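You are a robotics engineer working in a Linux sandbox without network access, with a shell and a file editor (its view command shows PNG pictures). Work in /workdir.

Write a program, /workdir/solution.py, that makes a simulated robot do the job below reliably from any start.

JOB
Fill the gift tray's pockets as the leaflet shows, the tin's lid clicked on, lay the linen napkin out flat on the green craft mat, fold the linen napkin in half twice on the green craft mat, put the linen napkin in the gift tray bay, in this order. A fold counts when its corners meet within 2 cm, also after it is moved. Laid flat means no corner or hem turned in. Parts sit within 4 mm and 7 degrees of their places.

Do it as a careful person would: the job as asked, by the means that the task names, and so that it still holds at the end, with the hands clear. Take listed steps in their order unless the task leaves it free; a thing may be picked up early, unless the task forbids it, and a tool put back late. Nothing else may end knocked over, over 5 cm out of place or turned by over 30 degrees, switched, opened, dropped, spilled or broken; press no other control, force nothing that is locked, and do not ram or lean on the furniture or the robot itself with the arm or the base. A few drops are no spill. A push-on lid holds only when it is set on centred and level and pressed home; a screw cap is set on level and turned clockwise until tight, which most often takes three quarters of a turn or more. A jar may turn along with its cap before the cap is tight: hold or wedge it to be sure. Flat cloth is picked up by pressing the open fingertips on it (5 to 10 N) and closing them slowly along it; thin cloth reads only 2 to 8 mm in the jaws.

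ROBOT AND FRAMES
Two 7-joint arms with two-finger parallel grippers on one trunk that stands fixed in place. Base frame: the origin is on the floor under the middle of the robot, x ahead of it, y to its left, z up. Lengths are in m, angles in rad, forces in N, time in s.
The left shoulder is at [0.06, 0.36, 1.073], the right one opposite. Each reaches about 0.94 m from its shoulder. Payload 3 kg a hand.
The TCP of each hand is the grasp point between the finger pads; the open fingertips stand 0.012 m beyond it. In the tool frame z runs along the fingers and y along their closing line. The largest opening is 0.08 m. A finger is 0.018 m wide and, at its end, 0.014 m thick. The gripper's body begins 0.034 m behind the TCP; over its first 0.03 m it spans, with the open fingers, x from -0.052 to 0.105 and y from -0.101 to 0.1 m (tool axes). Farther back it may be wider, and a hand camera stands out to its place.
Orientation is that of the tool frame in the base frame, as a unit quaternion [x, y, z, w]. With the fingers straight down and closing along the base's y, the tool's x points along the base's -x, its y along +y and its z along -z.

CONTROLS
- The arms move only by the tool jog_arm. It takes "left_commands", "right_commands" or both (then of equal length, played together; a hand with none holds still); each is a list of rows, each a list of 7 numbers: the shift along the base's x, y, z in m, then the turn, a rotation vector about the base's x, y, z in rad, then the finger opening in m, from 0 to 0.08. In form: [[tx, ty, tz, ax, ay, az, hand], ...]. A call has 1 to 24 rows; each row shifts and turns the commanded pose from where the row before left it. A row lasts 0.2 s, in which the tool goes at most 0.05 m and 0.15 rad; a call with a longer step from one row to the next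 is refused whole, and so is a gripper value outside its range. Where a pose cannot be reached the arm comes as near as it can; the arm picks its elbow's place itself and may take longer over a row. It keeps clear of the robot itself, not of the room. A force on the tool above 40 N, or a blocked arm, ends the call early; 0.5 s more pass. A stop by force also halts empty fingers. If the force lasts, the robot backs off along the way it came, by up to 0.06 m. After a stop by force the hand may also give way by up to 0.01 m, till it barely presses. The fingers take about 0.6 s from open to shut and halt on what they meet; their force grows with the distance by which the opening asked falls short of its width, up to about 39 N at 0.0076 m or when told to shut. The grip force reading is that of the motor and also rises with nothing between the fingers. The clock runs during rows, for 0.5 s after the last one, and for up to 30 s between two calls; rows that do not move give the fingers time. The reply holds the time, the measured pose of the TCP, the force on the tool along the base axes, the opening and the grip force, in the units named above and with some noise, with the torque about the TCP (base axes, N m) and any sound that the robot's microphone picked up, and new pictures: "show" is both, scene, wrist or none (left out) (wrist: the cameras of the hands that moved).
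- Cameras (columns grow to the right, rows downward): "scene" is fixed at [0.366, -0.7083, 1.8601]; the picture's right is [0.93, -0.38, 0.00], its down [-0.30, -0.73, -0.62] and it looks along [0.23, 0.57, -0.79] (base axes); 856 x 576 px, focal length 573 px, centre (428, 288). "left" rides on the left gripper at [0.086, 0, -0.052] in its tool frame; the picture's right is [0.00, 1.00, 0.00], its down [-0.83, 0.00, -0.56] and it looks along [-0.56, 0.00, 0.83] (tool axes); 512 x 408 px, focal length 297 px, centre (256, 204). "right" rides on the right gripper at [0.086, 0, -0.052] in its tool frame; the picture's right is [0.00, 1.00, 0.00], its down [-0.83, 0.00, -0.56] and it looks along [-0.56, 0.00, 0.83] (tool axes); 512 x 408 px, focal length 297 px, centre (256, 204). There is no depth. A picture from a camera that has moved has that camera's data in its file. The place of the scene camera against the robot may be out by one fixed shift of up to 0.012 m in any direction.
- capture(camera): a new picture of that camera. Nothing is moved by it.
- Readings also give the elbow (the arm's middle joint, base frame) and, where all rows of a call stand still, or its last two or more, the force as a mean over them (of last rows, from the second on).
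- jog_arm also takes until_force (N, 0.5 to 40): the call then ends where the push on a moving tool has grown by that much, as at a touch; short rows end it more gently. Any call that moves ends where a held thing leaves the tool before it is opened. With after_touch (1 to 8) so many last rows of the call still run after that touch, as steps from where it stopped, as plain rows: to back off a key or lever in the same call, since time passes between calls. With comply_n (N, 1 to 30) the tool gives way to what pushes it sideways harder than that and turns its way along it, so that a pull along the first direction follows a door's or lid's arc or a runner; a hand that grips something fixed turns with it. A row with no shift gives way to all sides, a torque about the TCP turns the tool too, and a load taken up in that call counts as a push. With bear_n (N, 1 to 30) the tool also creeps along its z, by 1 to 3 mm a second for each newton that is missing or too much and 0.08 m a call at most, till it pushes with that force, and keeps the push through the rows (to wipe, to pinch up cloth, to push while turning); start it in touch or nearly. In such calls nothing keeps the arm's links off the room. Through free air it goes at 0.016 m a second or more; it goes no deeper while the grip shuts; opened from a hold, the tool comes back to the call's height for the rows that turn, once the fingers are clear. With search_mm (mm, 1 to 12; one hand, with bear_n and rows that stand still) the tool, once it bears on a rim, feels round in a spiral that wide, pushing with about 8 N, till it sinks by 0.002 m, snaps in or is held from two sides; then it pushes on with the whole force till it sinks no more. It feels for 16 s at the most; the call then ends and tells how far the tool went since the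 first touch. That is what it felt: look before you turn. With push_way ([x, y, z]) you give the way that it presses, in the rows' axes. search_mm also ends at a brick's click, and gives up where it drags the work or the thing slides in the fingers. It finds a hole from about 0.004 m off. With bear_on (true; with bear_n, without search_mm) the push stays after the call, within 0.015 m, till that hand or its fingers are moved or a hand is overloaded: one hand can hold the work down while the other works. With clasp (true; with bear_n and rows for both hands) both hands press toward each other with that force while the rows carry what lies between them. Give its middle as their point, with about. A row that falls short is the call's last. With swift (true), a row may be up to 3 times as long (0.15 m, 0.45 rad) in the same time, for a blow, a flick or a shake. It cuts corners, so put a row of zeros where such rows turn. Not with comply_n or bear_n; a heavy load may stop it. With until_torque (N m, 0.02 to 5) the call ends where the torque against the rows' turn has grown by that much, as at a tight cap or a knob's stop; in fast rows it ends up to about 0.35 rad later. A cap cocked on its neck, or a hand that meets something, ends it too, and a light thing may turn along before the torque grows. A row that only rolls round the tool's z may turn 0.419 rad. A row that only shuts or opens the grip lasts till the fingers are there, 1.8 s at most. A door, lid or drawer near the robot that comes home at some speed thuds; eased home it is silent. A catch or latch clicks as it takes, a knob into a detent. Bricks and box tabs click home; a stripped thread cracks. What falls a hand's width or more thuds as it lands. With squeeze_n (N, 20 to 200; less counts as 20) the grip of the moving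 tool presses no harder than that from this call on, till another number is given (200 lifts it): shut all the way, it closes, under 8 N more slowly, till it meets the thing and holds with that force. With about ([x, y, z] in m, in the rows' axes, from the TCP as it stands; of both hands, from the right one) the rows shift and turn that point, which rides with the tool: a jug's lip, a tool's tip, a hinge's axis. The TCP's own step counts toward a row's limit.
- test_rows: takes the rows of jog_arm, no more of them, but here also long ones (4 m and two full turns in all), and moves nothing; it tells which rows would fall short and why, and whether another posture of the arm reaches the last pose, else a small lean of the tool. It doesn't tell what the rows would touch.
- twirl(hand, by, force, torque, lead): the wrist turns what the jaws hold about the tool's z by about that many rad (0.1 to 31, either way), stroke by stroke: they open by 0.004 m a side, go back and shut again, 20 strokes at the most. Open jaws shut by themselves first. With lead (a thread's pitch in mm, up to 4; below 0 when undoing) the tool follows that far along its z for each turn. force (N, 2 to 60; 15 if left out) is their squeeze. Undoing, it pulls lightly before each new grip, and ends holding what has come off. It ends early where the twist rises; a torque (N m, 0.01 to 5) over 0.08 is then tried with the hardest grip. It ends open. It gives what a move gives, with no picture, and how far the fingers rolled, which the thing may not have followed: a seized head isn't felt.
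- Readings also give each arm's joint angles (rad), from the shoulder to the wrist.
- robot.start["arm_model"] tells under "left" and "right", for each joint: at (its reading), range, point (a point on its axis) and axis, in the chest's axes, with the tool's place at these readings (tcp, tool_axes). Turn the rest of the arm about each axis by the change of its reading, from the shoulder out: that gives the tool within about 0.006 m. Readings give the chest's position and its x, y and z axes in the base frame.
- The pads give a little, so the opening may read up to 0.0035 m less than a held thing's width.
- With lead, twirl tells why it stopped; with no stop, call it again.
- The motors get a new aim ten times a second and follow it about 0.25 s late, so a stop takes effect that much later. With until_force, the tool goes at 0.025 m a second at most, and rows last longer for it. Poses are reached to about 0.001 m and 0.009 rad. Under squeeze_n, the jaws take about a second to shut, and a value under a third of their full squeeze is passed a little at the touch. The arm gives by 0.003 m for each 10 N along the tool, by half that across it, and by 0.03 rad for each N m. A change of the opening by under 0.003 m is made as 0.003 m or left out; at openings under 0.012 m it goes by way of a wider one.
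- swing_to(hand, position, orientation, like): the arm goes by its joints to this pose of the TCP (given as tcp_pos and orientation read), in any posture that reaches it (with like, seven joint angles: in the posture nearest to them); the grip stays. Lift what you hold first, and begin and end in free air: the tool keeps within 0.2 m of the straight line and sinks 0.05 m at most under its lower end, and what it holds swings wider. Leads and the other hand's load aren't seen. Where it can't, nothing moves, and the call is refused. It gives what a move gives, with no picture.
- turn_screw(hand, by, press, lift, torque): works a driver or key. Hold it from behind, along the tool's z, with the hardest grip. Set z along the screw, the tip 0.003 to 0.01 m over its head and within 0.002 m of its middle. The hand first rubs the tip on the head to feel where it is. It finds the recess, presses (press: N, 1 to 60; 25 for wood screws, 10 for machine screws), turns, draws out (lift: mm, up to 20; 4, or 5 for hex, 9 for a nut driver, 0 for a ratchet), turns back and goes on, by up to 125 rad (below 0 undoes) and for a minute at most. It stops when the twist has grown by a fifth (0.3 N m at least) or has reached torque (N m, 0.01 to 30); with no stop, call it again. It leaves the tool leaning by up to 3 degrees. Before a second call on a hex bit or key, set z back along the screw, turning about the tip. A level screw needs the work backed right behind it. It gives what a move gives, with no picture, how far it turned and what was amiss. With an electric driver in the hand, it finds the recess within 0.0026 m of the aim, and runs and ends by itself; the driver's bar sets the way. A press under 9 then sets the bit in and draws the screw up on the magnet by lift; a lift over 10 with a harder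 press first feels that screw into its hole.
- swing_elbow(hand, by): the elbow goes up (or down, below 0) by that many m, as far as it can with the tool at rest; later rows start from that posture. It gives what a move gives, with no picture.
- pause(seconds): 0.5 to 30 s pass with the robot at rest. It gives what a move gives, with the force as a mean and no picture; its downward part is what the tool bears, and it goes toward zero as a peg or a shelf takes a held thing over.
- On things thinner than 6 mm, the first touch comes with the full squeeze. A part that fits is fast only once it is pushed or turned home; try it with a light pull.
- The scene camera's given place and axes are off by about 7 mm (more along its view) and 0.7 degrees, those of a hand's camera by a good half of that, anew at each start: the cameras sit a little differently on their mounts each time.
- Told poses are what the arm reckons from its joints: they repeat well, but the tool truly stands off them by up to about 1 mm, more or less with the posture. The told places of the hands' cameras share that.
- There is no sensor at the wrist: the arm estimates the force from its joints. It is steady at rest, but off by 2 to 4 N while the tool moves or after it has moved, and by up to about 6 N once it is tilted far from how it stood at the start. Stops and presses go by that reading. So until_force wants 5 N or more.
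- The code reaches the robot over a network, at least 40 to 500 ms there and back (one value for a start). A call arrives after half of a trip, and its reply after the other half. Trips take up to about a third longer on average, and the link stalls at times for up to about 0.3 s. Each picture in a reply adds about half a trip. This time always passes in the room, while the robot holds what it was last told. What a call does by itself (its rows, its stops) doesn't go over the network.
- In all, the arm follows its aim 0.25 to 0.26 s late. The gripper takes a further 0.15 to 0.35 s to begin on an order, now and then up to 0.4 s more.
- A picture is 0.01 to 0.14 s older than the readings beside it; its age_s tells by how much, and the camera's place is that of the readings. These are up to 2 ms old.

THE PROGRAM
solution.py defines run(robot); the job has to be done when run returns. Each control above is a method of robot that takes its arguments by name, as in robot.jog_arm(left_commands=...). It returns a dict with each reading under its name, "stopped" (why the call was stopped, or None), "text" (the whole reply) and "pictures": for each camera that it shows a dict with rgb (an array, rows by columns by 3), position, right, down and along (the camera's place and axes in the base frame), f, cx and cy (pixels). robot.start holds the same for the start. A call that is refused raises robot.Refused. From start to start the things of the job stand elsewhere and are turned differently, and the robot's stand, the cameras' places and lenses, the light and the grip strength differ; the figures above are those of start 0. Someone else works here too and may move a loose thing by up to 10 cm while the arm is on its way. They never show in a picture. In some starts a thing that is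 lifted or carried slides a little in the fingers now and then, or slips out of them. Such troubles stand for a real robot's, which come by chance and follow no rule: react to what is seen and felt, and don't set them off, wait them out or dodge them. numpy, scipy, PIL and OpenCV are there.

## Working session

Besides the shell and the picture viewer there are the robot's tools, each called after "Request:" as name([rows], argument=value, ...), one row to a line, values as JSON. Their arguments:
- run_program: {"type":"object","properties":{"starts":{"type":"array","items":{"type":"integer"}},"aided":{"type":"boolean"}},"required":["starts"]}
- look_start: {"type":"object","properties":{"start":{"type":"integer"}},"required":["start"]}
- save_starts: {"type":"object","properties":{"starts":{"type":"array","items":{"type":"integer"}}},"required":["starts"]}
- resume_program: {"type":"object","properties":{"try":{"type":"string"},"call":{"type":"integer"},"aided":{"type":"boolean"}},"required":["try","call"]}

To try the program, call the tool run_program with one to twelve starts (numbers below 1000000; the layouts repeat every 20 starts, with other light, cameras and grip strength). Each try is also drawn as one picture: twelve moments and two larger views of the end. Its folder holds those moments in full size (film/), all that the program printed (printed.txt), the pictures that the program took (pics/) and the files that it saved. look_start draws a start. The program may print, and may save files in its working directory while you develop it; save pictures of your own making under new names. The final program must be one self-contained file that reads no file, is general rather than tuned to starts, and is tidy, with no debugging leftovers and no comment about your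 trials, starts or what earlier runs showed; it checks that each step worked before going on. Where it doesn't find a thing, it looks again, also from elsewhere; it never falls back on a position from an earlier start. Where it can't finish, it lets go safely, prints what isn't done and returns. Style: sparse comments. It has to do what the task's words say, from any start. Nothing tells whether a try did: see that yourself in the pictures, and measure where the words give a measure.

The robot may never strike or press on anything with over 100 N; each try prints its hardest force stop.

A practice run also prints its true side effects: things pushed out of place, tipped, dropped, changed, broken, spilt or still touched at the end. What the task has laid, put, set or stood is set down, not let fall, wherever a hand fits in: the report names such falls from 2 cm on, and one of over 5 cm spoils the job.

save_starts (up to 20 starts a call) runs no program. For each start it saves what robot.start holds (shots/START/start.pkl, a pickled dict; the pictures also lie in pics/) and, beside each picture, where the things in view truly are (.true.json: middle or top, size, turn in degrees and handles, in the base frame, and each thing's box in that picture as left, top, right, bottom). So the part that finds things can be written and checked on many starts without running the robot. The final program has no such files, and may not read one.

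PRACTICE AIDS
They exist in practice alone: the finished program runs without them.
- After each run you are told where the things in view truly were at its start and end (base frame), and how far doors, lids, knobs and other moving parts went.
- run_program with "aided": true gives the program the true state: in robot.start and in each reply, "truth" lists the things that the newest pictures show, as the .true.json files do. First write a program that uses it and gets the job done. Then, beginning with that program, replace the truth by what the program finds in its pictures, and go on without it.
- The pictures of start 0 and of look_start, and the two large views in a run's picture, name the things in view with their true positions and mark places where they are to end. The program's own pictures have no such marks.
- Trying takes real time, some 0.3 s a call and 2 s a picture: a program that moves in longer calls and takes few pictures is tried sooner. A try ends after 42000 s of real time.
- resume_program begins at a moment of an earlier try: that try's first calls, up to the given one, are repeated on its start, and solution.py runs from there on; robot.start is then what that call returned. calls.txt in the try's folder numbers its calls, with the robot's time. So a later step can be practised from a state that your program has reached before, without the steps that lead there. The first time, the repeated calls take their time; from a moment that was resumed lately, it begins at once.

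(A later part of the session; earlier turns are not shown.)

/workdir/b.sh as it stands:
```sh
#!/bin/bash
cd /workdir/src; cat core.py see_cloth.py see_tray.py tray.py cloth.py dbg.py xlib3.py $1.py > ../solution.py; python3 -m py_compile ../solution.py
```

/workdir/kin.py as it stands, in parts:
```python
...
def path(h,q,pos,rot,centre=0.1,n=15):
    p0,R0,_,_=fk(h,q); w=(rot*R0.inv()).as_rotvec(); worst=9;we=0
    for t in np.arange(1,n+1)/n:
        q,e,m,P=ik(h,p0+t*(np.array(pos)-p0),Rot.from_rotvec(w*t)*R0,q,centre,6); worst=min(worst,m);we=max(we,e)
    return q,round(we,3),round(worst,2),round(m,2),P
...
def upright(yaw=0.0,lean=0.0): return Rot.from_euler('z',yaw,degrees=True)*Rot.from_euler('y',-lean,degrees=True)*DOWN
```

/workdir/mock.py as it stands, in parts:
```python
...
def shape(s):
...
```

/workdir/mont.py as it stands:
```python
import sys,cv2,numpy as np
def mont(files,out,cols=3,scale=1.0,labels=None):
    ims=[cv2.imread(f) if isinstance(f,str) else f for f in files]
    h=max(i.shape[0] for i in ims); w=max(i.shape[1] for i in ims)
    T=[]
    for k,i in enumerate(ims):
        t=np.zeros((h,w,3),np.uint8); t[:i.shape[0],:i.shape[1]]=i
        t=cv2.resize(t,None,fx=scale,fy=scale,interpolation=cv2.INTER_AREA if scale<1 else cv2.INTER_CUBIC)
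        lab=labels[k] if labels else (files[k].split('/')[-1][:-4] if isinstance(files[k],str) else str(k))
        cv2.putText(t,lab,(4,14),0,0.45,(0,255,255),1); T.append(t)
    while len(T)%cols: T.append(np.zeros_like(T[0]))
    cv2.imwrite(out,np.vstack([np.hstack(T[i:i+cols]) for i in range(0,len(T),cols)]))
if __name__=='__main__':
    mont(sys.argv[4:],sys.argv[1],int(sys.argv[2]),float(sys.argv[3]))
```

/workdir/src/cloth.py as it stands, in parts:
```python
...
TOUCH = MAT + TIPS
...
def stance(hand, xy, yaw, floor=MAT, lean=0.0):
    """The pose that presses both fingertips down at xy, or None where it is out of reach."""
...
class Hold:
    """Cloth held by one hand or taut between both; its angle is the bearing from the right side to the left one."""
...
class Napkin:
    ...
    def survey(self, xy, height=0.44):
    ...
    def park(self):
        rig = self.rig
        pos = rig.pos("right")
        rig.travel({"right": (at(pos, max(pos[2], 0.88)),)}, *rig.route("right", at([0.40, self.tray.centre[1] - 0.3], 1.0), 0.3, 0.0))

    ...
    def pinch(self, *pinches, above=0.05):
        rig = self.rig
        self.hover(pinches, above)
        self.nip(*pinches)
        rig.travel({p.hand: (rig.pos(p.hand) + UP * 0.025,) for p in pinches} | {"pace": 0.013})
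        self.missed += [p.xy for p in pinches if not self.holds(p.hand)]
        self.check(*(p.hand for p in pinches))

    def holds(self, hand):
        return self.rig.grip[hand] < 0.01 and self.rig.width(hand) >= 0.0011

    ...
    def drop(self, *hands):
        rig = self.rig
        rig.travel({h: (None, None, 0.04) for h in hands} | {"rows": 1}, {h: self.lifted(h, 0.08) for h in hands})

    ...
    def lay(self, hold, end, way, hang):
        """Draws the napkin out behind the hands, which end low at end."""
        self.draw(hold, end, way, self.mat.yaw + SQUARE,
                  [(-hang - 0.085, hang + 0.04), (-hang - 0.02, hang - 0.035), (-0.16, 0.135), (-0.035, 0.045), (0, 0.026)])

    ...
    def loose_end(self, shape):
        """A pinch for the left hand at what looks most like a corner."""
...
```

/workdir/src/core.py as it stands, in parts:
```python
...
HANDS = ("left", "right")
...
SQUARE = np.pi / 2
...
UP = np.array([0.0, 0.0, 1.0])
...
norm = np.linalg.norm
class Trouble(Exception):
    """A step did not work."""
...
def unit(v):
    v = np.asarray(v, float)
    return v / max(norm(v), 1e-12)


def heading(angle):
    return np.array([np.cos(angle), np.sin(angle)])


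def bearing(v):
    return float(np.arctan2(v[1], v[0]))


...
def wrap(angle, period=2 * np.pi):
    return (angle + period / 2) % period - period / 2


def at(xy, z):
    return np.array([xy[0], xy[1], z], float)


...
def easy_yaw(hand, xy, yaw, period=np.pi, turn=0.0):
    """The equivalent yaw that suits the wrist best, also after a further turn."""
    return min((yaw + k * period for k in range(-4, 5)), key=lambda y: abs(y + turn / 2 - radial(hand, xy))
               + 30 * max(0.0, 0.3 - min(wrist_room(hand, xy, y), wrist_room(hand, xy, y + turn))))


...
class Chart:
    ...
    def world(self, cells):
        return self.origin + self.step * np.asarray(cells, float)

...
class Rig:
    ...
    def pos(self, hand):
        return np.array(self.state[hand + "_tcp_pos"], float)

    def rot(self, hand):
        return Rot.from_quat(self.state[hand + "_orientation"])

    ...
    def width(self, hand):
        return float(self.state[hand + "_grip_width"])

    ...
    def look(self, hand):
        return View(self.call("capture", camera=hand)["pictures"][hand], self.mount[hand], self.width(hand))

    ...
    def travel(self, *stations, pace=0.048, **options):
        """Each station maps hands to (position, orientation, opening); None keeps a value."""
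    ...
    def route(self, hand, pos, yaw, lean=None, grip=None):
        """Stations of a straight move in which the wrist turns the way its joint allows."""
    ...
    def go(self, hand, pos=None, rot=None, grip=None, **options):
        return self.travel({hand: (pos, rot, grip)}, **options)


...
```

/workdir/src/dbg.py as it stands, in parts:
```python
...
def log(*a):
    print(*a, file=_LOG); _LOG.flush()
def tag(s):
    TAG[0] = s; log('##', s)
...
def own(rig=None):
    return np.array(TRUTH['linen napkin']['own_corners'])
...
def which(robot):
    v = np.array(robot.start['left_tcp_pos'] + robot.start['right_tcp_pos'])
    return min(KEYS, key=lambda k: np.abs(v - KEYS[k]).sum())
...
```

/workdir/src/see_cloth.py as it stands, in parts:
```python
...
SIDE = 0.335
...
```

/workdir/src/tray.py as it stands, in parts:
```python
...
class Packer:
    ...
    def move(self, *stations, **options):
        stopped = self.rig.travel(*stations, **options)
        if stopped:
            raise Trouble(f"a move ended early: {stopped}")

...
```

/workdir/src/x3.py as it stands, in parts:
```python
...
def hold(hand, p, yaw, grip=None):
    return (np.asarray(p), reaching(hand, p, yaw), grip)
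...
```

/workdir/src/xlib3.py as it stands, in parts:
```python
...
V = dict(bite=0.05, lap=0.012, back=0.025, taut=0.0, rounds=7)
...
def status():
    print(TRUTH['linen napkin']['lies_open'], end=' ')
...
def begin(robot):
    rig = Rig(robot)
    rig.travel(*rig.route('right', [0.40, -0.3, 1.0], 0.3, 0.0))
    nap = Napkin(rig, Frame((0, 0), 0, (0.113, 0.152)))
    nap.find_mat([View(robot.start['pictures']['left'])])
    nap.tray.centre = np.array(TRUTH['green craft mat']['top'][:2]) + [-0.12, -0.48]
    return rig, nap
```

```bash
cd /workdir && cat > src/x21.py <<'E'
SIGN = {'left': 1, 'right': -1}
OTHER = {'left': 'right', 'right': 'left'}
def aslant(hand, pitch):
    return upright(SIGN[hand] * SQUARE, -np.radians(90 + pitch))
VAR = {}
for i, k in enumerate([3, 13, 0, 10, 8, 5, 1, 9, 14, 4, 11, 6]):
    VAR[k] = dict(p=['top', 'end'][i % 2], depth=[0.012, 0.018, 0.025][i % 3], sq=[200, 20][(i // 2) % 2])
def top_grab(nap, shape):
    rig = nap.rig; xy = shape.centre
    yaw = easy_yaw('left', xy, 0.0); st = stance('left', xy, yaw)
    nap.move(*rig.route('left', st[0] + UP * 0.1, yaw, st[2], 0.04))
    for z in (0.045, 0.03, 0.015, 0.004):
        rig.travel({'left': (st[0] + UP * z, None, 0.04), 'pace': 0.015}, {'left': (None, None, 0.0)}, squeeze_n=V['sq'])
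        log('top', z, rig.width('left'))
        if nap.holds('left'): print('top', z, rig.width('left'), end=' '); return
        rig.go('left', grip=0.04)
    raise Trouble('no grab')
def ready(nap, hand, S, z):
    rig = nap.rig; s = SIGN[hand]; p = at(S + [0, s * 0.24], z)
    if abs(rig.rot(hand).apply([0, 1, 0])[0]) < 0.9:
        nap.move(*rig.route(hand, at(S + [0, s * 0.36], 1.1), s * SQUARE, np.radians(-20), 0.05))
    nap.move({hand: (at(S + [0, s * 0.28], max(z, 1.05)), aslant(hand, -10), 0.05)}, {hand: (p, aslant(hand, 34))})
def take(nap, hand, tip, way, opening=0.05):
    rig = nap.rig; s = SIGN[hand]; goal = tip + way * V['depth']; z = aslant(hand, 34).apply(UP)
    nap.move({hand: (goal - z * 0.06 - UP * 0.01, None, opening)}, pace=0.03); rig.look(hand)
    c = own(); tip = c[np.argmin(norm(c - tip, axis=1))]; goal = tip + way * V['depth']
    nap.move({hand: (goal,)}, pace=0.015); rig.look(hand)
    rig.travel({hand: (None, None, 0.0)}, squeeze_n=V['sq']); rig.look(hand)
    c = own(); print('w%.4f' % rig.width(hand), 'd%d' % (1000 * norm(c - rig.pos(hand), axis=1).min()), end=' ')
def level(nap, hand, S, z, apart, pitch):
    rig = nap.rig; o = OTHER[hand]; s = SIGN[hand]; a, b = rig.pos(hand), rig.pos(o); mid = (a + b) / 2; r0 = norm(a - b) / 2; st = []
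    r1 = rig.rot(o); w = (aslant(o, pitch) * r1.inv()).as_rotvec(); d0 = unit(a - b)
    for t in np.arange(1, 9) / 8:
        d = unit(d0 * np.cos(SQUARE * t) + np.array([0, s, 0]) * np.sin(SQUARE * t)); r = r0 + (apart / 2 - r0) * t; m = mid + (at(S, z) - mid) * t
        st.append({hand: (m + d * r, aslant(hand, 34 + (pitch - 34) * t)), o: (m - d * r, Rot.from_rotvec(w * t) * r1)})
    nap.move(*st, pace=0.03)
def swap(nap, hand, S, top, pitch):
    rig = nap.rig; o = OTHER[hand]
    level(nap, hand, S, 1.33, 0.22, -50); rig.look(hand); rig.look(o)
    nap.move({o: (None, None, 0.05), 'rows': 2}, {o: (at(S + [0, SIGN[o] * 0.24], 1.3),)})
    nap.move({hand: (at(S, top), aslant(hand, pitch))}, pace=0.025)
def hang(nap, hand):
    c = own(); p = nap.rig.pos(hand); print('h', np.int32(np.sort(p[2] - c[:, 2]) * 1000).tolist(), end=' ')
    return c[np.argmin(c[:, 2])]
@guarded
def run(robot):
    V.update(VAR[which(robot)]); log(V); print(list(V.values())[-3:], end=' '); rig, nap = begin(robot)
    S = np.array([0.48, float(np.clip(nap.mat.centre[1] - 0.2, 0.12, 0.17))])
    tag('o'); shape = nap.survey(nap.mat.world([0.09, -0.41]))
    tag('P')
    if V['p'] == 'top': top_grab(nap, shape)
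    else: nap.pinch(nap.loose_end(shape), above=0.08)
    nap.move({'left': (at(rig.pos('left')[:2] + [-0.03, 0.03], 1.15),)}, pace=0.035)
    nap.move(*rig.route('left', at(S, 1.36), SQUARE, np.radians(-35)), pace=0.035)
    tag('A'); ready(nap, 'right', S, 1.03); rig.look('right'); tip = hang(nap, 'left')
    nap.move({'left': (rig.pos('left') + UP * (1.02 - tip[2]),)}, {'rows': 4}, pace=0.02)
    nap.move({'right': (rig.pos('right') + [0.1, 0.04, 0],)}); rig.look('right'); c = own()
    take(nap, 'right', c[np.argmin(c[:, 2])], UP)
    swap(nap, 'right', S, 1.43, -30)
    tag('C'); ready(nap, 'left', S, 1.0); rig.look('left'); tip = hang(nap, 'right')
    nap.move({'left': (rig.pos('left') + [0.1, -0.04, 0],)}); rig.look('left'); c = own()
    take(nap, 'left', c[np.argmin(c[:, 2])], UP)
    swap(nap, 'left', S, 1.36, -90)
    tag('B'); ready(nap, 'right', S, 1.05); rig.look('right'); hang(nap, 'left'); seen = []
    for yaw in (45, 0, -45, -90, -135, -180):
        nap.move({'left': (None, upright(np.radians(yaw)))}, {'rows': 4}); rig.look('right'); c = own(); log('cone', yaw, (c - rig.pos('left')) * 1000)
    c = own(); order = np.argsort(c[:, 2]); axis = (rig.pos('left')[:2] + c[order[0], :2]) / 2
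    i = max(order[1:3], key=lambda i: norm(c[i, :2] - axis)); yaw = -np.pi + wrap(-SQUARE - bearing(c[i, :2] - axis) - np.pi) + np.pi
    yaw = yaw if yaw < np.radians(92) else (np.radians(92) if yaw < np.radians(135) else -np.pi)
    print('r', [int(1000 * norm(c[j, :2] - axis)) for j in order[1:3]], 'yaw%d' % np.degrees(yaw), end=' ')
    nap.move(*rig.route('left', rig.pos('left'), yaw, 0.0), {'rows': 5}); tag('B2'); rig.look('right')
    take(nap, 'right', own()[i], unit([0, 1, 1]), 0.03)
    tag('lay'); nap.move(*rig.route('left', rig.pos('left'), SQUARE, 0.0))
    level(nap, 'right', S + [0, 0.03], 1.2, 0.29, -70); rig.look('left'); rig.look('right')
    M = nap.mat; way = heading(M.yaw); y = nap.place.centre[1] + 0.18; W = 0.335 - 1.4 * V['depth']; x0 = max(nap.place.centre[0] + 0.33, 0.0)
    x0 = min(x0, 0.06 + np.sqrt(0.76 ** 2 - (y - W / 2 + 0.36) ** 2))
    st = lambda d, z: {'left': (at([x0 + d, y + W / 2], TOUCH + z), aslant('left', -80)), 'right': (at([x0 + d, y - W / 2], TOUCH + z), aslant('right', -70))}
    nap.move(st(-0.36, 0.38), {'rows': 3}, pace=0.025); rig.look('left')
    nap.move(st(-0.33, 0.29), st(-0.16, 0.135), st(-0.035, 0.045), st(0, 0.026), st(-0.004, 0.012), pace=0.03); rig.look('left'); rig.look('right')
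    nap.drop(*HANDS); tag('o2'); nap.survey(nap.place.world([0.17, 0.19])); status()
E
python3 - <<'E'
from kin import *
def asl(h,p): return upright(90 if h=='left' else -90,-90-p)
for h,seq in (('right',[((0.4,-0.3,1.0),upright(17)),((0.48,-0.19,1.1),upright(-90,-20)),((0.48,-0.11,1.05),asl('right',-10)),((0.48,-0.07,1.03),asl('right',34)),((0.48,0.17,1.03),asl('right',34)),((0.48,0.06,1.33),asl('right',-50)),((0.48,0.17,1.43),asl('right',-30)),((0.48,0.06,1.33),asl('right',-50)),((0.48,0.05,1.2),asl('right',-70)),((0.3,0.14,1.13),asl('right',-70)),((0.62,0.14,0.77),asl('right',-70))]),
   ('left',[((0.7,0,1.15),upright(0)),((0.48,0.17,1.36),upright(90,-35)),((0.48,0.17,1.48),upright(90,-35)),((0.48,0.28,1.33),asl('left',-50)),((0.48,0.45,1.05),asl('left',-10)),((0.48,0.41,1.0),asl('left',34)),((0.48,0.17,0.98),asl('left',34)),((0.48,0.28,1.33),asl('left',-50)),((0.48,0.17,1.36),asl('left',-90)),((0.48,0.17,1.36),upright(-40)),((0.48,0.17,1.36),upright(-180)),((0.48,0.17,1.36),upright(-40)),((0.48,0.35,1.2),asl('left',-70)),((0.3,0.45,1.13),asl('left',-80)),((0.62,0.45,0.77),asl('left',-80))])):
    q=MOD[h]['at']
    for p,r in seq:
        q,e,w,m,P=path(h,q,p,r); print(h,p,e,w,m,q)
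E
```

```text
right (0.4, -0.3, 1.0) 0.0 0.24 0.25 [-0.24 -0.59  0.43  2.79  0.3   0.92 -0.35]
right (0.48, -0.19, 1.1) 0.0 0.29 0.66 [-0.62 -0.52  0.78  2.37  0.76  1.22  1.37]
right (0.48, -0.11, 1.05) 0.0 0.51 0.51 [-0.55 -0.1   0.7   2.52  1.61  1.39  0.71]
right (0.48, -0.07, 1.03) 0.0 0.51 0.64 [-0.56  0.58  0.73  2.4   1.71  1.76  0.26]
right (0.48, 0.17, 1.03) 0.0 0.65 0.78 [-0.18  0.95  0.95  2.    1.91  1.34  0.11]
right (0.48, 0.06, 1.33) 0.0 0.26 0.26 [-0.9  -0.52  1.14  1.7   1.15  1.5   1.81]
right (0.48, 0.17, 1.43) 0.0 0.13 0.13 [-1.18 -0.56  1.39  1.4   1.55  1.41  1.95]
right (0.48, 0.06, 1.33) 0.0 0.14 0.31 [-1.07 -0.73  1.11  1.68  1.35  1.68  1.77]
right (0.48, 0.05, 1.2) 0.0 0.32 0.42 [-1.15 -1.01  1.18  1.8   1.28  1.75  1.65]
right (0.3, 0.14, 1.13) 0.0 0.18 0.18 [-0.63 -1.18  1.16  2.1   1.36  1.59  1.89]
right (0.62, 0.14, 0.77) 0.0 0.22 0.37 [-1.75 -1.36  2.07  1.37  1.62  1.11  1.55]
left (0.7, 0, 1.15) 0.0 0.66 0.75 [ 0.42  0.7   0.18  0.85 -0.12  1.6   0.55]
left (0.48, 0.17, 1.36) 0.0 0.33 0.33 [ 0.04 -0.36  0.09  1.82  0.64  1.58  1.74]
left (0.48, 0.17, 1.48) 0.0 0.21 0.21 [-0.47 -0.21  0.47  1.31  0.75  1.91  1.86]
left (0.48, 0.28, 1.33) 0.0 0.26 0.75 [-0.9  -0.48  0.53  1.89  0.91  1.89  1.32]
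left (0.48, 0.45, 1.05) 0.0 0.79 0.84 [-1.05  0.18  0.41  2.2   0.93  1.82  0.66]
left (0.48, 0.41, 1.0) 0.0 0.84 0.87 [-1.03  0.68  0.44  2.17  1.12  2.12  0.51]
left (0.48, 0.17, 0.98) 0.0 0.67 0.67 [-0.75  0.71  0.65  2.37  1.42  1.79  0.26]
left (0.48, 0.28, 1.33) 0.0 0.52 0.8 [-1.08 -0.53  0.63  1.88  0.98  1.97  1.28]
left (0.48, 0.17, 1.36) 0.0 0.72 0.72 [-1.41 -0.87  0.92  1.47  0.79  2.12  1.35]
left (0.48, 0.17, 1.36) 0.0 0.86 1.24 [-0.93 -0.47  0.95  1.52  0.39  1.88 -0.61]
left (0.48, 0.17, 1.36) 0.0 0.79 0.79 [-0.39 -0.27  0.65  1.54  0.16  1.81 -2.86]
left (0.48, 0.17, 1.36) 0.0 0.95 1.28 [-0.76 -0.38  0.88  1.53  0.3   1.85 -0.53]
left (0.48, 0.35, 1.2) 0.0 0.89 0.89 [-1.22 -0.68  0.79  2.14  0.76  1.72  1.  ]
left (0.3, 0.45, 1.13) 0.0 0.39 0.39 [-1.16 -1.08  0.46  2.65  0.51  1.67  0.63]
left (0.62, 0.45, 0.77) 0.0 0.35 0.51 [-2.35 -1.04  2.1   1.99  1.33  1.06  0.58]
```

```bash
cd /workdir && python3 - <<'E'
s=open('src/x21.py').read()
a=s.index("    M = nap.mat; way")
s=s[:a]+'''    hold = Hold(rig, 0.335 - 1.4 * V['depth'], lean=np.radians(-15)); hold.yaws = {'left': 0.0, 'right': np.radians(-150)}
    nap.lay(hold, nap.place.world([0.012, SIDE / 2]), -heading(nap.mat.yaw), SIDE - 0.01); rig.look('left'); rig.look('right')
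    nap.drop(*HANDS); nap.park(); tag('o2'); nap.survey(nap.place.world([0.17, 0.19])); status()
'''
s=s.replace("return upright(SIGN[hand] * SQUARE, -np.radians(90 + pitch))","return upright(SIGN[hand] * SQUARE + (hand == 'right') * np.radians(np.clip(-pitch - 10, 0, 40) / 2), -np.radians(90 + pitch))")
s=s.replace("1.1), s * SQUARE, np.radians(-20), 0.05))","1.1), s * 1.3, np.radians(-20), 0.05))")
s=s.replace("if abs(rig.rot(hand).apply([0, 1, 0])[0]) < 0.9:","if abs(rig.rot(hand).apply([0, 1, 0])[0]) < 0.8:")
open('src/x21.py','w').write(s)
E
./b.sh x21
```

```text
(no output)
```

Request:
run_program(starts=[3,13,0,10,8,5,1,9,14,4,11,6], aided=true)

```text
start 3: the program ran to its end; ended at 116 s after 76 calls; force stops 0; side effects: none; picture: runs/034_start3/film.png
truly, at the start (base frame, m): votive cup middle [0.761, -0.034, 0.757], turned -99.0 degrees; candle tin middle [0.593, -0.197, 0.76], turned -96.0 degrees; sealed scent vial middle [0.505, -0.171, 0.771], turned -41.0 degrees; matchbox middle [0.493, -0.279, 0.758], turned -96.0 degrees; votive candle middle [0.679, -0.232, 0.765], turned -35.0 degrees; tin lid middle [0.436, -0.179, 0.746], turned 97.0 degrees; linen napkin middle [0.776, 0.136, 0.762], its own corners [[0.732, 0.038, 0.745], [0.84, 0.094, 0.741], [0.839, 0.115, 0.75], [0.679, 0.201, 0.756]], 22% lying open; green craft mat top [0.685, 0.55, 0.742], turned -90.0 degrees; gift tray bay top [0.565, 0.107, 0.745], turned -90.0 degrees; wooden gift tray middle [0.565, 0.07, 0.754], turned -90.0 degrees
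truly, at the end (base frame, m): votive cup middle [0.761, -0.034, 0.757], turned -99.0 degrees; candle tin middle [0.593, -0.197, 0.76], turned -96.0 degrees; sealed scent vial middle [0.505, -0.171, 0.771], turned -41.0 degrees; matchbox middle [0.493, -0.279, 0.758], turned -96.0 degrees; votive candle middle [0.679, -0.232, 0.765], turned -35.0 degrees; tin lid middle [0.436, -0.179, 0.746], turned 97.0 degrees; linen napkin middle [0.498, 0.423, 0.752], its own corners [[0.478, 0.294, 0.744], [0.661, 0.33, 0.743], [0.448, 0.349, 0.742], [0.427, 0.604, 0.743]], 42% lying open; green craft mat top [0.685, 0.55, 0.742], turned -90.0 degrees; gift tray bay top [0.565, 0.107, 0.745], turned -90.0 degrees; wooden gift tray middle [0.565, 0.07, 0.754], turned -90.0 degrees; blue flower glass middle [0.665, -0.425, 0.77], turned -90.0 degrees; blue flower glass middle [0.635, -0.51, 0.77], turned -90.0 degrees
['top', 0.012, 200] top 0.045 0.0019 h [120, 205, 273, 318] w0.0019 d11 h [3, 270, 294, 427] w0.0019 d11 h [-7, 271, 323, 439] r [67, 70] yaw-110 w0.0019 d13 0.42

start 13: the program ran to its end; ended at 15 s after 7 calls; force stops 1, the hardest at 40 N; side effects: gift leaflet is still touched; gift napkin is still touched; picture: runs/034_start13/film.png
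truly, at the start (base frame, m): votive cup middle [0.565, -0.218, 0.757], turned -53.0 degrees; candle tin middle [0.458, -0.227, 0.76], turned 63.0 degrees; sealed scent vial middle [0.587, -0.102, 0.771], turned 136.0 degrees; matchbox middle [0.332, -0.257, 0.758], turned 76.0 degrees; votive candle middle [0.576, 0.0, 0.765], turned -36.0 degrees; tin lid middle [0.366, -0.16, 0.746], turned -17.0 degrees; linen napkin middle [0.626, 0.135, 0.762], its own corners [[0.582, 0.038, 0.745], [0.69, 0.094, 0.741], [0.689, 0.115, 0.75], [0.529, 0.2, 0.756]], 22% lying open; green craft mat top [0.535, 0.55, 0.742], turned -90.0 degrees; gift tray bay top [0.415, 0.107, 0.745], turned -90.0 degrees; gift set leaflet middle [0.776, -0.11, 0.883], turned -90.0 degrees; blue flower glass middle [0.605, -0.425, 0.77], turned -90.0 degrees; wooden gift tray middle [0.415, 0.07, 0.754], turned -90.0 degrees; blue flower glass middle [0.515, -0.425, 0.77], turned -90.0 degrees; blue flower glass middle [0.575, -0.505, 0.77], turned -90.0 degrees
truly, at the end (base frame, m): votive cup middle [0.565, -0.218, 0.757], turned -53.0 degrees; candle tin middle [0.458, -0.227, 0.76], turned 63.0 degrees; sealed scent vial middle [0.587, -0.102, 0.771], turned 136.0 degrees; matchbox middle [0.332, -0.257, 0.758], turned 76.0 degrees; votive candle middle [0.576, 0.0, 0.765], turned -36.0 degrees; tin lid middle [0.366, -0.16, 0.746], turned -17.0 degrees; linen napkin middle [0.627, 0.136, 0.761], its own corners [[0.583, 0.037, 0.748], [0.69, 0.094, 0.741], [0.688, 0.115, 0.751], [0.529, 0.202, 0.741]], 22% lying open; green craft mat top [0.535, 0.55, 0.742], turned -90.0 degrees; gift tray bay top [0.415, 0.107, 0.745], turned -90.0 degrees; gift set leaflet middle [0.777,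 -0.111, 0.883], turned -90.0 degrees; wooden gift tray middle [0.415, 0.07, 0.754], turned -90.0 degrees; blue flower glass middle [0.515, -0.425, 0.77], turned -90.0 degrees; blue flower glass middle [0.485, -0.51, 0.77], turned -90.0 degrees; blue flower glass middle [0.605, -0.425, 0.77], turned -90.0 degrees; blue flower glass middle [0.575, -0.505, 0.77], turned -90.0 degrees; blue flower glass middle [0.665, -0.505, 0.77], turned -90.0 degrees
['end', 0.018, 200] P a move ended early: stopped in row 3 (left hand): the force on the tool passed i

start 0: the program ran to its end; ended at 128 s after 76 calls; force stops 0; side effects: none; picture: runs/034_start0/film.png
truly, at the start (base frame, m): votive cup middle [0.508, -0.338, 0.757], turned 92.0 degrees; candle tin middle [0.596, -0.443, 0.76], turned -38.0 degrees; sealed scent vial middle [0.672, -0.404, 0.771], turned 170.0 degrees; matchbox middle [0.62, -0.319, 0.758], turned -134.0 degrees; votive candle middle [0.746, -0.225, 0.765], turned -175.0 degrees; tin lid middle [0.479, -0.434, 0.746], turned 150.0 degrees; linen napkin middle [0.776, -0.015, 0.762], its own corners [[0.731, -0.112, 0.745], [0.84, -0.056, 0.741], [0.839, -0.035, 0.75], [0.679, 0.05, 0.756]], 22% lying open; green craft mat top [0.685, 0.4, 0.742], turned -90.0 degrees; gift tray bay top [0.565, -0.043, 0.745], turned -90.0 degrees; blue flower glass middle [0.635, -0.66, 0.77], turned -90.0 degrees; centring bar middle [0.65, -0.81, 0.747], turned -90.0 degrees; centring bar middle [0.65, -0.87, 0.747], turned -90.0 degrees; blue flower glass middle [0.665, -0.575, 0.77], turned -90.0 degrees; blue flower glass middle [0.725, -0.655, 0.77], turned -90.0 degrees; centring bar middle [0.65, -0.93, 0.747], turned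 -90.0 degrees; centring bar middle [0.65, -0.99, 0.747], turned -90.0 degrees
truly, at the end (base frame, m): votive cup middle [0.508, -0.338, 0.757], turned 92.0 degrees; candle tin middle [0.596, -0.443, 0.76], turned -38.0 degrees; sealed scent vial middle [0.672, -0.404, 0.771], turned 170.0 degrees; matchbox middle [0.62, -0.319, 0.758], turned -134.0 degrees; votive candle middle [0.746, -0.225, 0.765], turned -175.0 degrees; tin lid middle [0.479, -0.434, 0.746], turned 150.0 degrees; linen napkin middle [0.481, 0.304, 0.753], its own corners [[0.467, 0.157, 0.743], [0.662, 0.31, 0.743], [0.531, 0.297, 0.746], [0.436, 0.459, 0.747]], 35% lying open; green craft mat top [0.685, 0.4, 0.742], turned -90.0 degrees; gift tray bay top [0.565, -0.043, 0.745], turned -90.0 degrees; wooden gift tray middle [0.565, -0.08, 0.754], turned -90.0 degrees; blue flower glass middle [0.665, -0.575, 0.77], turned -90.0 degrees
['top', 0.025, 20] top 0.045 0.0018 h [112, 217, 259, 311] w0.0018 d25 h [13, 247, 291, 414] w0.0018 d23 h [-16, 254, 312, 429] r [38, 88] yaw-21 w0.0018 d24 0.35

start 10: the program ran to its end; ended at 130 s after 77 calls; force stops 0; side effects: none; picture: runs/034_start10/film.png
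truly, at the start (base frame, m): votive cup middle [0.674, -0.354, 0.757], turned -152.0 degrees; candle tin middle [0.466, -0.235, 0.76], turned 153.0 degrees; sealed scent vial middle [0.683, -0.142, 0.771], turned 180.0 degrees; matchbox middle [0.672, -0.209, 0.758], turned 166.0 degrees; votive candle middle [0.471, -0.322, 0.765], turned 105.0 degrees; tin lid middle [0.365, -0.192, 0.746], turned -157.0 degrees; linen napkin middle [0.676, 0.085, 0.762], its own corners [[0.632, -0.012, 0.745], [0.74, 0.044, 0.741], [0.739, 0.065, 0.75], [0.579, 0.15, 0.756]], 22% lying open; green craft mat top [0.585, 0.5, 0.742], turned -90.0 degrees; gift tray bay top [0.465, 0.057, 0.745], turned -90.0 degrees; wooden gift tray middle [0.465, 0.02, 0.754], turned -90.0 degrees; gift set leaflet middle [0.823, -0.152, 0.883], turned -89.0 degrees; blue flower glass middle [0.565, -0.475, 0.77], turned -90.0 degrees; blue flower glass middle [0.655, -0.475, 0.77], turned -90.0 degrees
truly, at the end (base frame, m): votive cup middle [0.674, -0.354, 0.757], turned -152.0 degrees; candle tin middle [0.466, -0.235, 0.76], turned 153.0 degrees; sealed scent vial middle [0.683, -0.142, 0.771], turned 180.0 degrees; matchbox middle [0.672, -0.209, 0.758], turned 166.0 degrees; votive candle middle [0.471, -0.322, 0.765], turned 105.0 degrees; tin lid middle [0.365, -0.192, 0.746], turned -157.0 degrees; linen napkin middle [0.457, 0.384, 0.743], its own corners [[0.628, 0.542, 0.743], [0.612, 0.208, 0.743], [0.341, 0.227, 0.753], [0.357, 0.547, 0.764]], 89% lying open; green craft mat top [0.585, 0.5, 0.742], turned -90.0 degrees; gift tray bay top [0.465, 0.057, 0.745], turned -90.0 degrees; blue flower glass middle [0.565, -0.475, 0.77], turned -90.0 degrees; wooden gift tray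 middle [0.465, 0.02, 0.754], turned -90.0 degrees; blue flower glass middle [0.535, -0.56, 0.77], turned -90.0 degrees; blue flower glass middle [0.655, -0.475, 0.77], turned -90.0 degrees; blue flower glass middle [0.625, -0.555, 0.77], turned -90.0 degrees
['end', 0.012, 20] h [36, 186, 240, 303] w0.0019 d10 h [6, 264, 303, 420] w0.0019 d9 h [-2, 308, 315, 452] r [16, 17] yaw-96 w0.0015 d10 0.89

start 8: the program ran to its end; ended at 10 s after 7 calls; force stops 0; side effects: none; picture: runs/034_start8/film.png
truly, at the start (base frame, m): votive cup middle [0.778, -0.318, 0.757], turned 174.0 degrees; candle tin middle [0.584, -0.365, 0.76], turned -40.0 degrees; sealed scent vial middle [0.519, -0.469, 0.771], turned 91.0 degrees; matchbox middle [0.461, -0.464, 0.758], turned -105.0 degrees; votive candle middle [0.711, -0.451, 0.765], turned -81.0 degrees; tin lid middle [0.48, -0.34, 0.746], turned 174.0 degrees; linen napkin middle [0.776, -0.065, 0.762], its own corners [[0.731, -0.162, 0.745], [0.84, -0.106, 0.741], [0.839, -0.085, 0.75], [0.679, 0.0, 0.756]], 22% lying open; green craft mat top [0.685, 0.35, 0.742], turned -90.0 degrees; gift tray bay top [0.565, -0.093, 0.745], turned -90.0 degrees; wooden gift tray middle [0.565, -0.13, 0.754], turned -90.0 degrees; gift set leaflet middle [0.925, -0.302, 0.883], turned -90.0 degrees; blue flower glass middle [0.665, -0.625, 0.77], turned -90.0 degrees; blue flower glass middle [0.755, -0.625, 0.77], turned -90.0 degrees
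truly, at the end (base frame, m): votive cup middle [0.778, -0.318, 0.757], turned 174.0 degrees; candle tin middle [0.584, -0.365, 0.76], turned -40.0 degrees; sealed scent vial middle [0.519, -0.469, 0.771], turned 91.0 degrees; matchbox middle [0.461, -0.464, 0.758], turned -105.0 degrees; votive candle middle [0.711, -0.451, 0.765], turned -81.0 degrees; tin lid middle [0.48, -0.34, 0.746], turned 174.0 degrees; linen napkin middle [0.776, -0.065, 0.762], its own corners [[0.731, -0.162, 0.745], [0.84, -0.106, 0.741], [0.839, -0.085, 0.75], [0.679, 0.0, 0.756]], 22% lying open; gift tray bay top [0.565, -0.093, 0.745], turned -90.0 degrees; wooden gift tray middle [0.565, -0.13, 0.754], turned -90.0 degrees
['top', 0.018, 200] solution.py", line 1419, in run
    try: f(robot)
         ~^^^^^^^
  File "solution.py", line 1480, in run
    if V['p'] == 'top': top_grab(nap, shape)
                        ~~~~~~~~^^^^^^^^^^^^
  File "solution.py", line 1440, in top_grab
    nap.move(*rig.route('left', st[0] + UP * 0.1, yaw, st[2], 0.04))
                                ~~^^^
TypeError: 'NoneType' object is not subscriptable

start 5: the program ran to its end; ended at 99 s after 61 calls; force stops 0; side effects: none; picture: runs/034_start5/film.png
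truly, at the start (base frame, m): votive cup middle [0.483, -0.305, 0.757], turned 3.0 degrees; candle tin middle [0.415, -0.437, 0.76], turned 149.0 degrees; sealed scent vial middle [0.609, -0.315, 0.771], turned -116.0 degrees; matchbox middle [0.604, -0.382, 0.758], turned -148.0 degrees; votive candle middle [0.589, -0.201, 0.765], turned 43.0 degrees; tin lid middle [0.332, -0.335, 0.746], turned -162.0 degrees; linen napkin middle [0.626, -0.015, 0.762], its own corners [[0.581, -0.112, 0.745], [0.69, -0.056, 0.741], [0.689, -0.035, 0.75], [0.529, 0.05, 0.756]], 22% lying open; green craft mat top [0.535, 0.4, 0.742], turned -90.0 degrees; gift tray bay top [0.415, -0.043, 0.745], turned -90.0 degrees; wooden gift tray middle [0.415, -0.08, 0.754], turned -90.0 degrees; gift set leaflet middle [0.776, -0.26, 0.883], turned -90.0 degrees
truly, at the end (base frame, m): votive cup middle [0.483, -0.305, 0.757], turned 3.0 degrees; candle tin middle [0.415, -0.437, 0.76], turned 149.0 degrees; sealed scent vial middle [0.609, -0.315, 0.771], turned -116.0 degrees; matchbox middle [0.604, -0.382, 0.758], turned -148.0 degrees; votive candle middle [0.589, -0.201, 0.765], turned 43.0 degrees; tin lid middle [0.332, -0.335, 0.746], turned -162.0 degrees; linen napkin middle [0.468, 0.105, 0.763], its own corners [[0.333, 0.161, 0.743], [0.436, 0.139, 0.743], [0.552, 0.1, 0.741], [0.48, 0.01, 0.746]], 22% lying open; gift tray bay top [0.416, -0.04, 0.745], turned -90.0 degrees; wooden gift tray middle [0.416, -0.077, 0.754], turned -90.0 degrees; gift set leaflet middle [0.776, -0.26, 0.883], turned -90.0 degrees
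['end', 0.025, 200] h [68, 195, 290, 348] w0.0016 d26 h [13, 257, 293, 419] w0.0000 d37 h [614, 617, 617, 619] r [185, 79] yaw-81 B2 a move ended early: stopped in row 6 (right hand): the arm was blocked (hand on

start 1: the program ran to its end; ended at 152 s after 75 calls; force stops 0; side effects: none; picture: runs/034_start1/film.png
truly, at the start (base frame, m): votive cup middle [0.532, -0.449, 0.757], turned 90.0 degrees; candle tin middle [0.453, -0.51, 0.76], turned 160.0 degrees; sealed scent vial middle [0.615, -0.415, 0.771], turned -29.0 degrees; matchbox middle [0.431, -0.372, 0.758], turned -137.0 degrees; votive candle middle [0.598, -0.321, 0.765], turned -151.0 degrees; tin lid middle [0.345, -0.414, 0.746], turned -131.0 degrees; linen napkin middle [0.626, -0.115, 0.762], its own corners [[0.581, -0.212, 0.745], [0.69, -0.156, 0.741], [0.689, -0.135, 0.75], [0.529, -0.05, 0.756]], 22% lying open; green craft mat top [0.535, 0.3, 0.742], turned -90.0 degrees; gift tray bay top [0.415, -0.143, 0.745], turned -90.0 degrees; wooden gift tray middle [0.415, -0.18, 0.754], turned -90.0 degrees; gift set leaflet middle [0.777, -0.363, 0.883], turned -90.0 degrees
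truly, at the end (base frame, m): votive cup middle [0.532, -0.449, 0.757], turned 90.0 degrees; candle tin middle [0.453, -0.51, 0.76], turned 160.0 degrees; sealed scent vial middle [0.615, -0.415, 0.771], turned -29.0 degrees; matchbox middle [0.431, -0.372, 0.758], turned -137.0 degrees; votive candle middle [0.598, -0.321, 0.765], turned -151.0 degrees; tin lid middle [0.345, -0.414, 0.746], turned -131.0 degrees; linen napkin middle [0.492, 0.18, 0.743], its own corners [[0.655, 0.347, 0.743], [0.666, 0.016, 0.743], [0.328, 0.015, 0.743], [0.324, 0.348, 0.744]], 98% lying open; green craft mat top [0.535, 0.3, 0.742], turned -90.0 degrees; gift tray bay top [0.415, -0.143, 0.745], turned -90.0 degrees; blue flower glass middle [0.515, -0.675, 0.77], turned -90.0 degrees; wooden gift tray middle [0.415, -0.18, 0.754], turned -90.0 degrees; blue flower glass middle [0.605, -0.675, 0.77], turned -90.0 degrees; blue flower glass middle [0.485, -0.76, 0.77], turned -90.0 degrees; blue flower glass middle [0.575, -0.755, 0.77], turned -90.0 degrees; gift set leaflet middle [0.777, -0.363, 0.883], turned -90.0 degrees; blue flower glass middle [0.665, -0.755, 0.77], turned -90.0 degrees
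['top', 0.012, 20] top 0.045 0.0016 h [129, 203, 273, 317] w0.0016 d11 h [4, 261, 296, 413] w0.0016 d13 h [-14, 283, 316, 446] r [65, 77] yaw-98 w0.0016 d9 0.98

start 9: the program ran to its end; ended at 65 s after 36 calls; force stops 0; side effects: gift napkin is still touched; picture: runs/034_start9/film.png
truly, at the start (base frame, m): votive cup middle [0.63, -0.471, 0.757], turned 68.0 degrees; candle tin middle [0.646, -0.353, 0.76], turned 168.0 degrees; sealed scent vial middle [0.698, -0.198, 0.771], turned -1.0 degrees; matchbox middle [0.352, -0.392, 0.758], turned 131.0 degrees; votive candle middle [0.627, -0.232, 0.765], turned -11.0 degrees; tin lid middle [0.474, -0.409, 0.746], turned 142.0 degrees; linen napkin middle [0.676, -0.064, 0.762], its own corners [[0.632, -0.162, 0.745], [0.74, -0.106, 0.741], [0.739, -0.085, 0.75], [0.579, 0.001, 0.756]], 22% lying open; green craft mat top [0.585, 0.35, 0.742], turned -90.0 degrees; gift tray bay top [0.465, -0.093, 0.745], turned -90.0 degrees; wooden gift tray middle [0.465, -0.13, 0.754], turned -90.0 degrees; gift set leaflet middle [0.826, -0.31, 0.883], turned -90.0 degrees
truly, at the end (base frame, m): votive cup middle [0.63, -0.471, 0.757], turned 68.0 degrees; candle tin middle [0.646, -0.353, 0.76], turned 168.0 degrees; sealed scent vial middle [0.698, -0.198, 0.771], turned -1.0 degrees; matchbox middle [0.352, -0.392, 0.758], turned 131.0 degrees; votive candle middle [0.627, -0.232, 0.765], turned -11.0 degrees; tin lid middle [0.474, -0.409, 0.746], turned 142.0 degrees; linen napkin middle [0.55, 0.332, 0.812], its own corners [[0.514, 0.355, 0.743], [0.54, 0.297, 0.743], [0.488, 0.324, 0.743], [0.523, 0.312, 0.863]], 13% lying open; gift tray bay top [0.465, -0.093,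 0.745], turned -90.0 degrees; folded yellow t-shirt middle [0.461, 0.765, 0.771], turned -89.0 degrees; folded yellow t-shirt middle [0.46, 0.757, 0.75], turned -91.0 degrees
['end', 0.018, 20] h [61, 185, 262, 300] w0.0000 d29 h [489, 608, 687, 687] C a move ended early: stopped in row 5 (left hand): the arm was blocked; the comma

start 14: the program ran to its end; ended at 120 s after 80 calls; force stops 0; side effects: none; picture: runs/034_start14/film.png
truly, at the start (base frame, m): votive cup middle [0.675, -0.334, 0.757], turned 25.0 degrees; candle tin middle [0.345, -0.412, 0.76], turned 135.0 degrees; sealed scent vial middle [0.638, -0.412, 0.771], turned 144.0 degrees; matchbox middle [0.48, -0.37, 0.758], turned -15.0 degrees; votive candle middle [0.617, -0.218, 0.765], turned 87.0 degrees; tin lid middle [0.561, -0.339, 0.746], turned 86.0 degrees; linen napkin middle [0.676, -0.015, 0.762], its own corners [[0.631, -0.112, 0.745], [0.74, -0.056, 0.741], [0.739, -0.035, 0.75], [0.579, 0.05, 0.756]], 22% lying open; green craft mat top [0.585, 0.4, 0.742], turned -90.0 degrees; gift tray bay top [0.465, -0.043, 0.745], turned -90.0 degrees; gift set leaflet middle [0.826, -0.26, 0.883], turned -90.0 degrees; wooden gift tray middle [0.465, -0.08, 0.754], turned -90.0 degrees; blue flower glass middle [0.565, -0.575, 0.77], turned -90.0 degrees; blue flower glass middle [0.655, -0.575, 0.77], turned -90.0 degrees; blue flower glass middle [0.625, -0.655, 0.77], turned -90.0 degrees; blue flower glass middle [0.535, -0.66, 0.77], turned -90.0 degrees
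truly, at the end (base frame, m): votive cup middle [0.675, -0.334, 0.757], turned 25.0 degrees; candle tin middle [0.345, -0.412, 0.76], turned 135.0 degrees; sealed scent vial middle [0.638, -0.412, 0.771], turned 144.0 degrees; matchbox middle [0.48, -0.37, 0.758], turned -15.0 degrees; votive candle middle [0.617, -0.218, 0.765], turned 87.0 degrees; tin lid middle [0.561, -0.339, 0.746], turned 86.0 degrees; linen napkin middle [0.451, 0.294, 0.745], its own corners [[0.373, 0.145, 0.767], [0.641, 0.173, 0.743], [0.55, 0.275, 0.743], [0.312, 0.45, 0.741]], 67% lying open; green craft mat top [0.585, 0.4, 0.742], turned -90.0 degrees; gift tray bay top [0.465, -0.043, 0.745], turned -90.0 degrees; blue flower glass middle [0.565, -0.575, 0.77], turned -90.0 degrees; wooden gift tray middle [0.465, -0.08, 0.754], turned -90.0 degrees; blue flower glass middle [0.535, -0.66, 0.77], turned -90.0 degrees; blue flower glass middle [0.655, -0.575, 0.77], turned -90.0 degrees; blue flower glass middle [0.625, -0.655, 0.77], turned -90.0 degrees
['top', 0.025, 200] top 0.045 0.0018 h [113, 221, 263, 319] w0.0018 d25 h [9, 232, 279, 396] w0.0018 d24 h [-16, 261, 315, 430] r [87, 74] yaw9 w0.0018 d24 0.67

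start 4: the program ran to its end; ended at 108 s after 74 calls; force stops 0; side effects: gift napkin is still touched; picture: runs/034_start4/film.png
truly, at the start (base frame, m): votive cup middle [0.721, -0.265, 0.757], turned 170.0 degrees; candle tin middle [0.444, -0.401, 0.76], turned 67.0 degrees; sealed scent vial middle [0.439, -0.499, 0.771], turned -89.0 degrees; matchbox middle [0.662, -0.492, 0.758], turned 98.0 degrees; votive candle middle [0.526, -0.434, 0.765], turned 120.0 degrees; tin lid middle [0.507, -0.518, 0.746], turned -20.0 degrees; linen napkin middle [0.726, -0.115, 0.762], its own corners [[0.681, -0.212, 0.745], [0.79, -0.156, 0.741], [0.789, -0.135, 0.75], [0.629, -0.05, 0.756]], 22% lying open; green craft mat top [0.635, 0.3, 0.742], turned -90.0 degrees; gift tray bay top [0.515, -0.143, 0.745], turned -90.0 degrees; wooden gift tray middle [0.515, -0.18, 0.754], turned -90.0 degrees
truly, at the end (base frame, m): votive cup middle [0.721, -0.265, 0.757], turned 170.0 degrees; candle tin middle [0.444, -0.401, 0.76], turned 67.0 degrees; sealed scent vial middle [0.439, -0.499, 0.771], turned -89.0 degrees; matchbox middle [0.662, -0.492, 0.758], turned 98.0 degrees; votive candle middle [0.526, -0.434, 0.765], turned 120.0 degrees; tin lid middle [0.507, -0.518, 0.746], turned -20.0 degrees; linen napkin middle [0.794, 0.326, 0.881], its own corners [[0.785, 0.399, 0.782], [0.671, 0.281, 0.743], [0.737, 0.328, 0.824], [0.808, 0.368, 1.112]], 15% lying open; green craft mat top [0.635, 0.3, 0.742], turned -90.0 degrees; gift tray bay top [0.515, -0.143, 0.745], turned -90.0 degrees
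['end', 0.012, 200] h [48, 184, 234, 300] w0.0016 d10 h [4, 271, 298, 418] w0.0016 d17 h [2, 299, 334, 462] r [78, 65] yaw-121 w0.0000 d23 lay the right hand holds no cloth

start 11: the program ran to its end; ended at 142 s after 78 calls; force stops 0; side effects: none; picture: runs/034_start11/film.png
truly, at the start (base frame, m): votive cup middle [0.45, -0.353, 0.757], turned -11.0 degrees; candle tin middle [0.664, -0.33, 0.76], turned -89.0 degrees; sealed scent vial middle [0.585, -0.439, 0.771], turned -143.0 degrees; matchbox middle [0.475, -0.431, 0.758], turned 53.0 degrees; votive candle middle [0.704, -0.15, 0.765], turned -119.0 degrees; tin lid middle [0.574, -0.312, 0.746], turned -103.0 degrees; linen napkin middle [0.726, -0.014, 0.762], its own corners [[0.682, -0.112, 0.745], [0.79, -0.056, 0.741], [0.789, -0.035, 0.75], [0.629, 0.051, 0.756]], 22% lying open; green craft mat top [0.635, 0.4, 0.742], turned -90.0 degrees; gift tray bay top [0.515, -0.043, 0.745], turned -90.0 degrees; wooden gift tray middle [0.515, -0.08, 0.754], turned -90.0 degrees; gift set leaflet middle [0.876, -0.26, 0.883], turned -90.0 degrees; blue flower glass middle [0.615, -0.575, 0.77], turned -90.0 degrees
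truly, at the end (base frame, m): votive cup middle [0.45, -0.353, 0.757], turned -11.0 degrees; candle tin middle [0.664, -0.33, 0.76], turned -89.0 degrees; sealed scent vial middle [0.585, -0.439, 0.771], turned -143.0 degrees; matchbox middle [0.475, -0.431, 0.758], turned 53.0 degrees; tin lid middle [0.574, -0.312, 0.746], turned -103.0 degrees; linen napkin middle [0.426, 0.294, 0.756], its own corners [[0.435, 0.156, 0.76], [0.599, 0.269, 0.764], [0.467, 0.269, 0.745], [0.382, 0.457, 0.747]], 28% lying open; green craft mat top [0.635, 0.4, 0.742], turned -90.0 degrees; gift tray bay top [0.515, -0.043, 0.745], turned -90.0 degrees; blue flower glass middle [0.615, -0.575, 0.77], turned -90.0 degrees; wooden gift tray middle [0.515, -0.08, 0.754], turned -90.0 degrees; blue flower glass middle [0.585, -0.66, 0.77], turned -90.0 degrees; blue flower glass middle [0.705, -0.575, 0.77], turned -90.0 degrees
['top', 0.018, 20] top 0.045 0.0019 h [126, 219, 271, 317] w0.0019 d18 h [8, 252, 286, 407] w0.0019 d16 h [-13, 263, 320, 438] r [51, 88] yaw-27 w0.0019 d14 0.28

start 6: the program ran to its end; ended at 133 s after 82 calls; force stops 0; side effects: none; picture: runs/034_start6/film.png
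truly, at the start (base frame, m): votive cup middle [0.606, -0.3, 0.757], turned 101.0 degrees; candle tin middle [0.448, -0.435, 0.76], turned -23.0 degrees; sealed scent vial middle [0.37, -0.523, 0.771], turned -58.0 degrees; matchbox middle [0.588, -0.438, 0.758], turned 23.0 degrees; votive candle middle [0.346, -0.327, 0.765], turned 159.0 degrees; tin lid middle [0.326, -0.438, 0.746], turned -118.0 degrees; linen napkin middle [0.626, -0.064, 0.762], its own corners [[0.582, -0.162, 0.745], [0.69, -0.106, 0.741], [0.689, -0.085, 0.75], [0.529, 0.001, 0.756]], 22% lying open; green craft mat top [0.535, 0.35, 0.742], turned -90.0 degrees; gift tray bay top [0.415, -0.093, 0.745], turned -90.0 degrees; wooden gift tray middle [0.415, -0.13, 0.754], turned -90.0 degrees; gift set leaflet middle [0.776, -0.31, 0.883], turned -90.0 degrees; blue flower glass middle [0.515, -0.625, 0.77], turned -90.0 degrees; blue flower glass middle [0.605, -0.625, 0.77], turned -90.0 degrees
truly, at the end (base frame, m): votive cup middle [0.606, -0.3, 0.757], turned 101.0 degrees; candle tin middle [0.448, -0.435, 0.76], turned -23.0 degrees; sealed scent vial middle [0.37, -0.523, 0.771], turned -58.0 degrees; matchbox middle [0.588, -0.438, 0.758], turned 23.0 degrees; votive candle middle [0.346, -0.327, 0.765], turned 159.0 degrees; tin lid middle [0.326, -0.438, 0.746], turned -118.0 degrees; linen napkin middle [0.403, 0.207, 0.75], its own corners [[0.372, 0.122, 0.744], [0.585, 0.079, 0.743], [0.322, 0.087, 0.751], [0.355, 0.404, 0.743]], 42% lying open; green craft mat top [0.535, 0.35, 0.742], turned -90.0 degrees; gift tray bay top [0.415, -0.093, 0.745], turned -90.0 degrees; blue flower glass middle [0.515, -0.625, 0.77], turned -90.0 degrees; wooden gift tray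 middle [0.415, -0.13, 0.754], turned -90.0 degrees; blue flower glass middle [0.605, -0.625, 0.77], turned -90.0 degrees; blue flower glass middle [0.485, -0.71, 0.77], turned -90.0 degrees; blue flower glass middle [0.575, -0.705, 0.77], turned -90.0 degrees; gift set leaflet middle [0.776, -0.31, 0.883], turned -90.0 degrees; blue flower glass middle [0.665, -0.705, 0.77], turned -90.0 degrees
['end', 0.025, 20] h [56, 142, 262, 294] w0.0018 d26 h [20, 249, 305, 414] w0.0018 d24 h [-11, 253, 312, 427] r [81, 65] yaw31 w0.0018 d25 0.42
```

```bash
cd /workdir && python3 tools.py '034_start1,034_start3,034_start10,034_start4,034_start14' B 7 0.62
```

```text
(no output)
```

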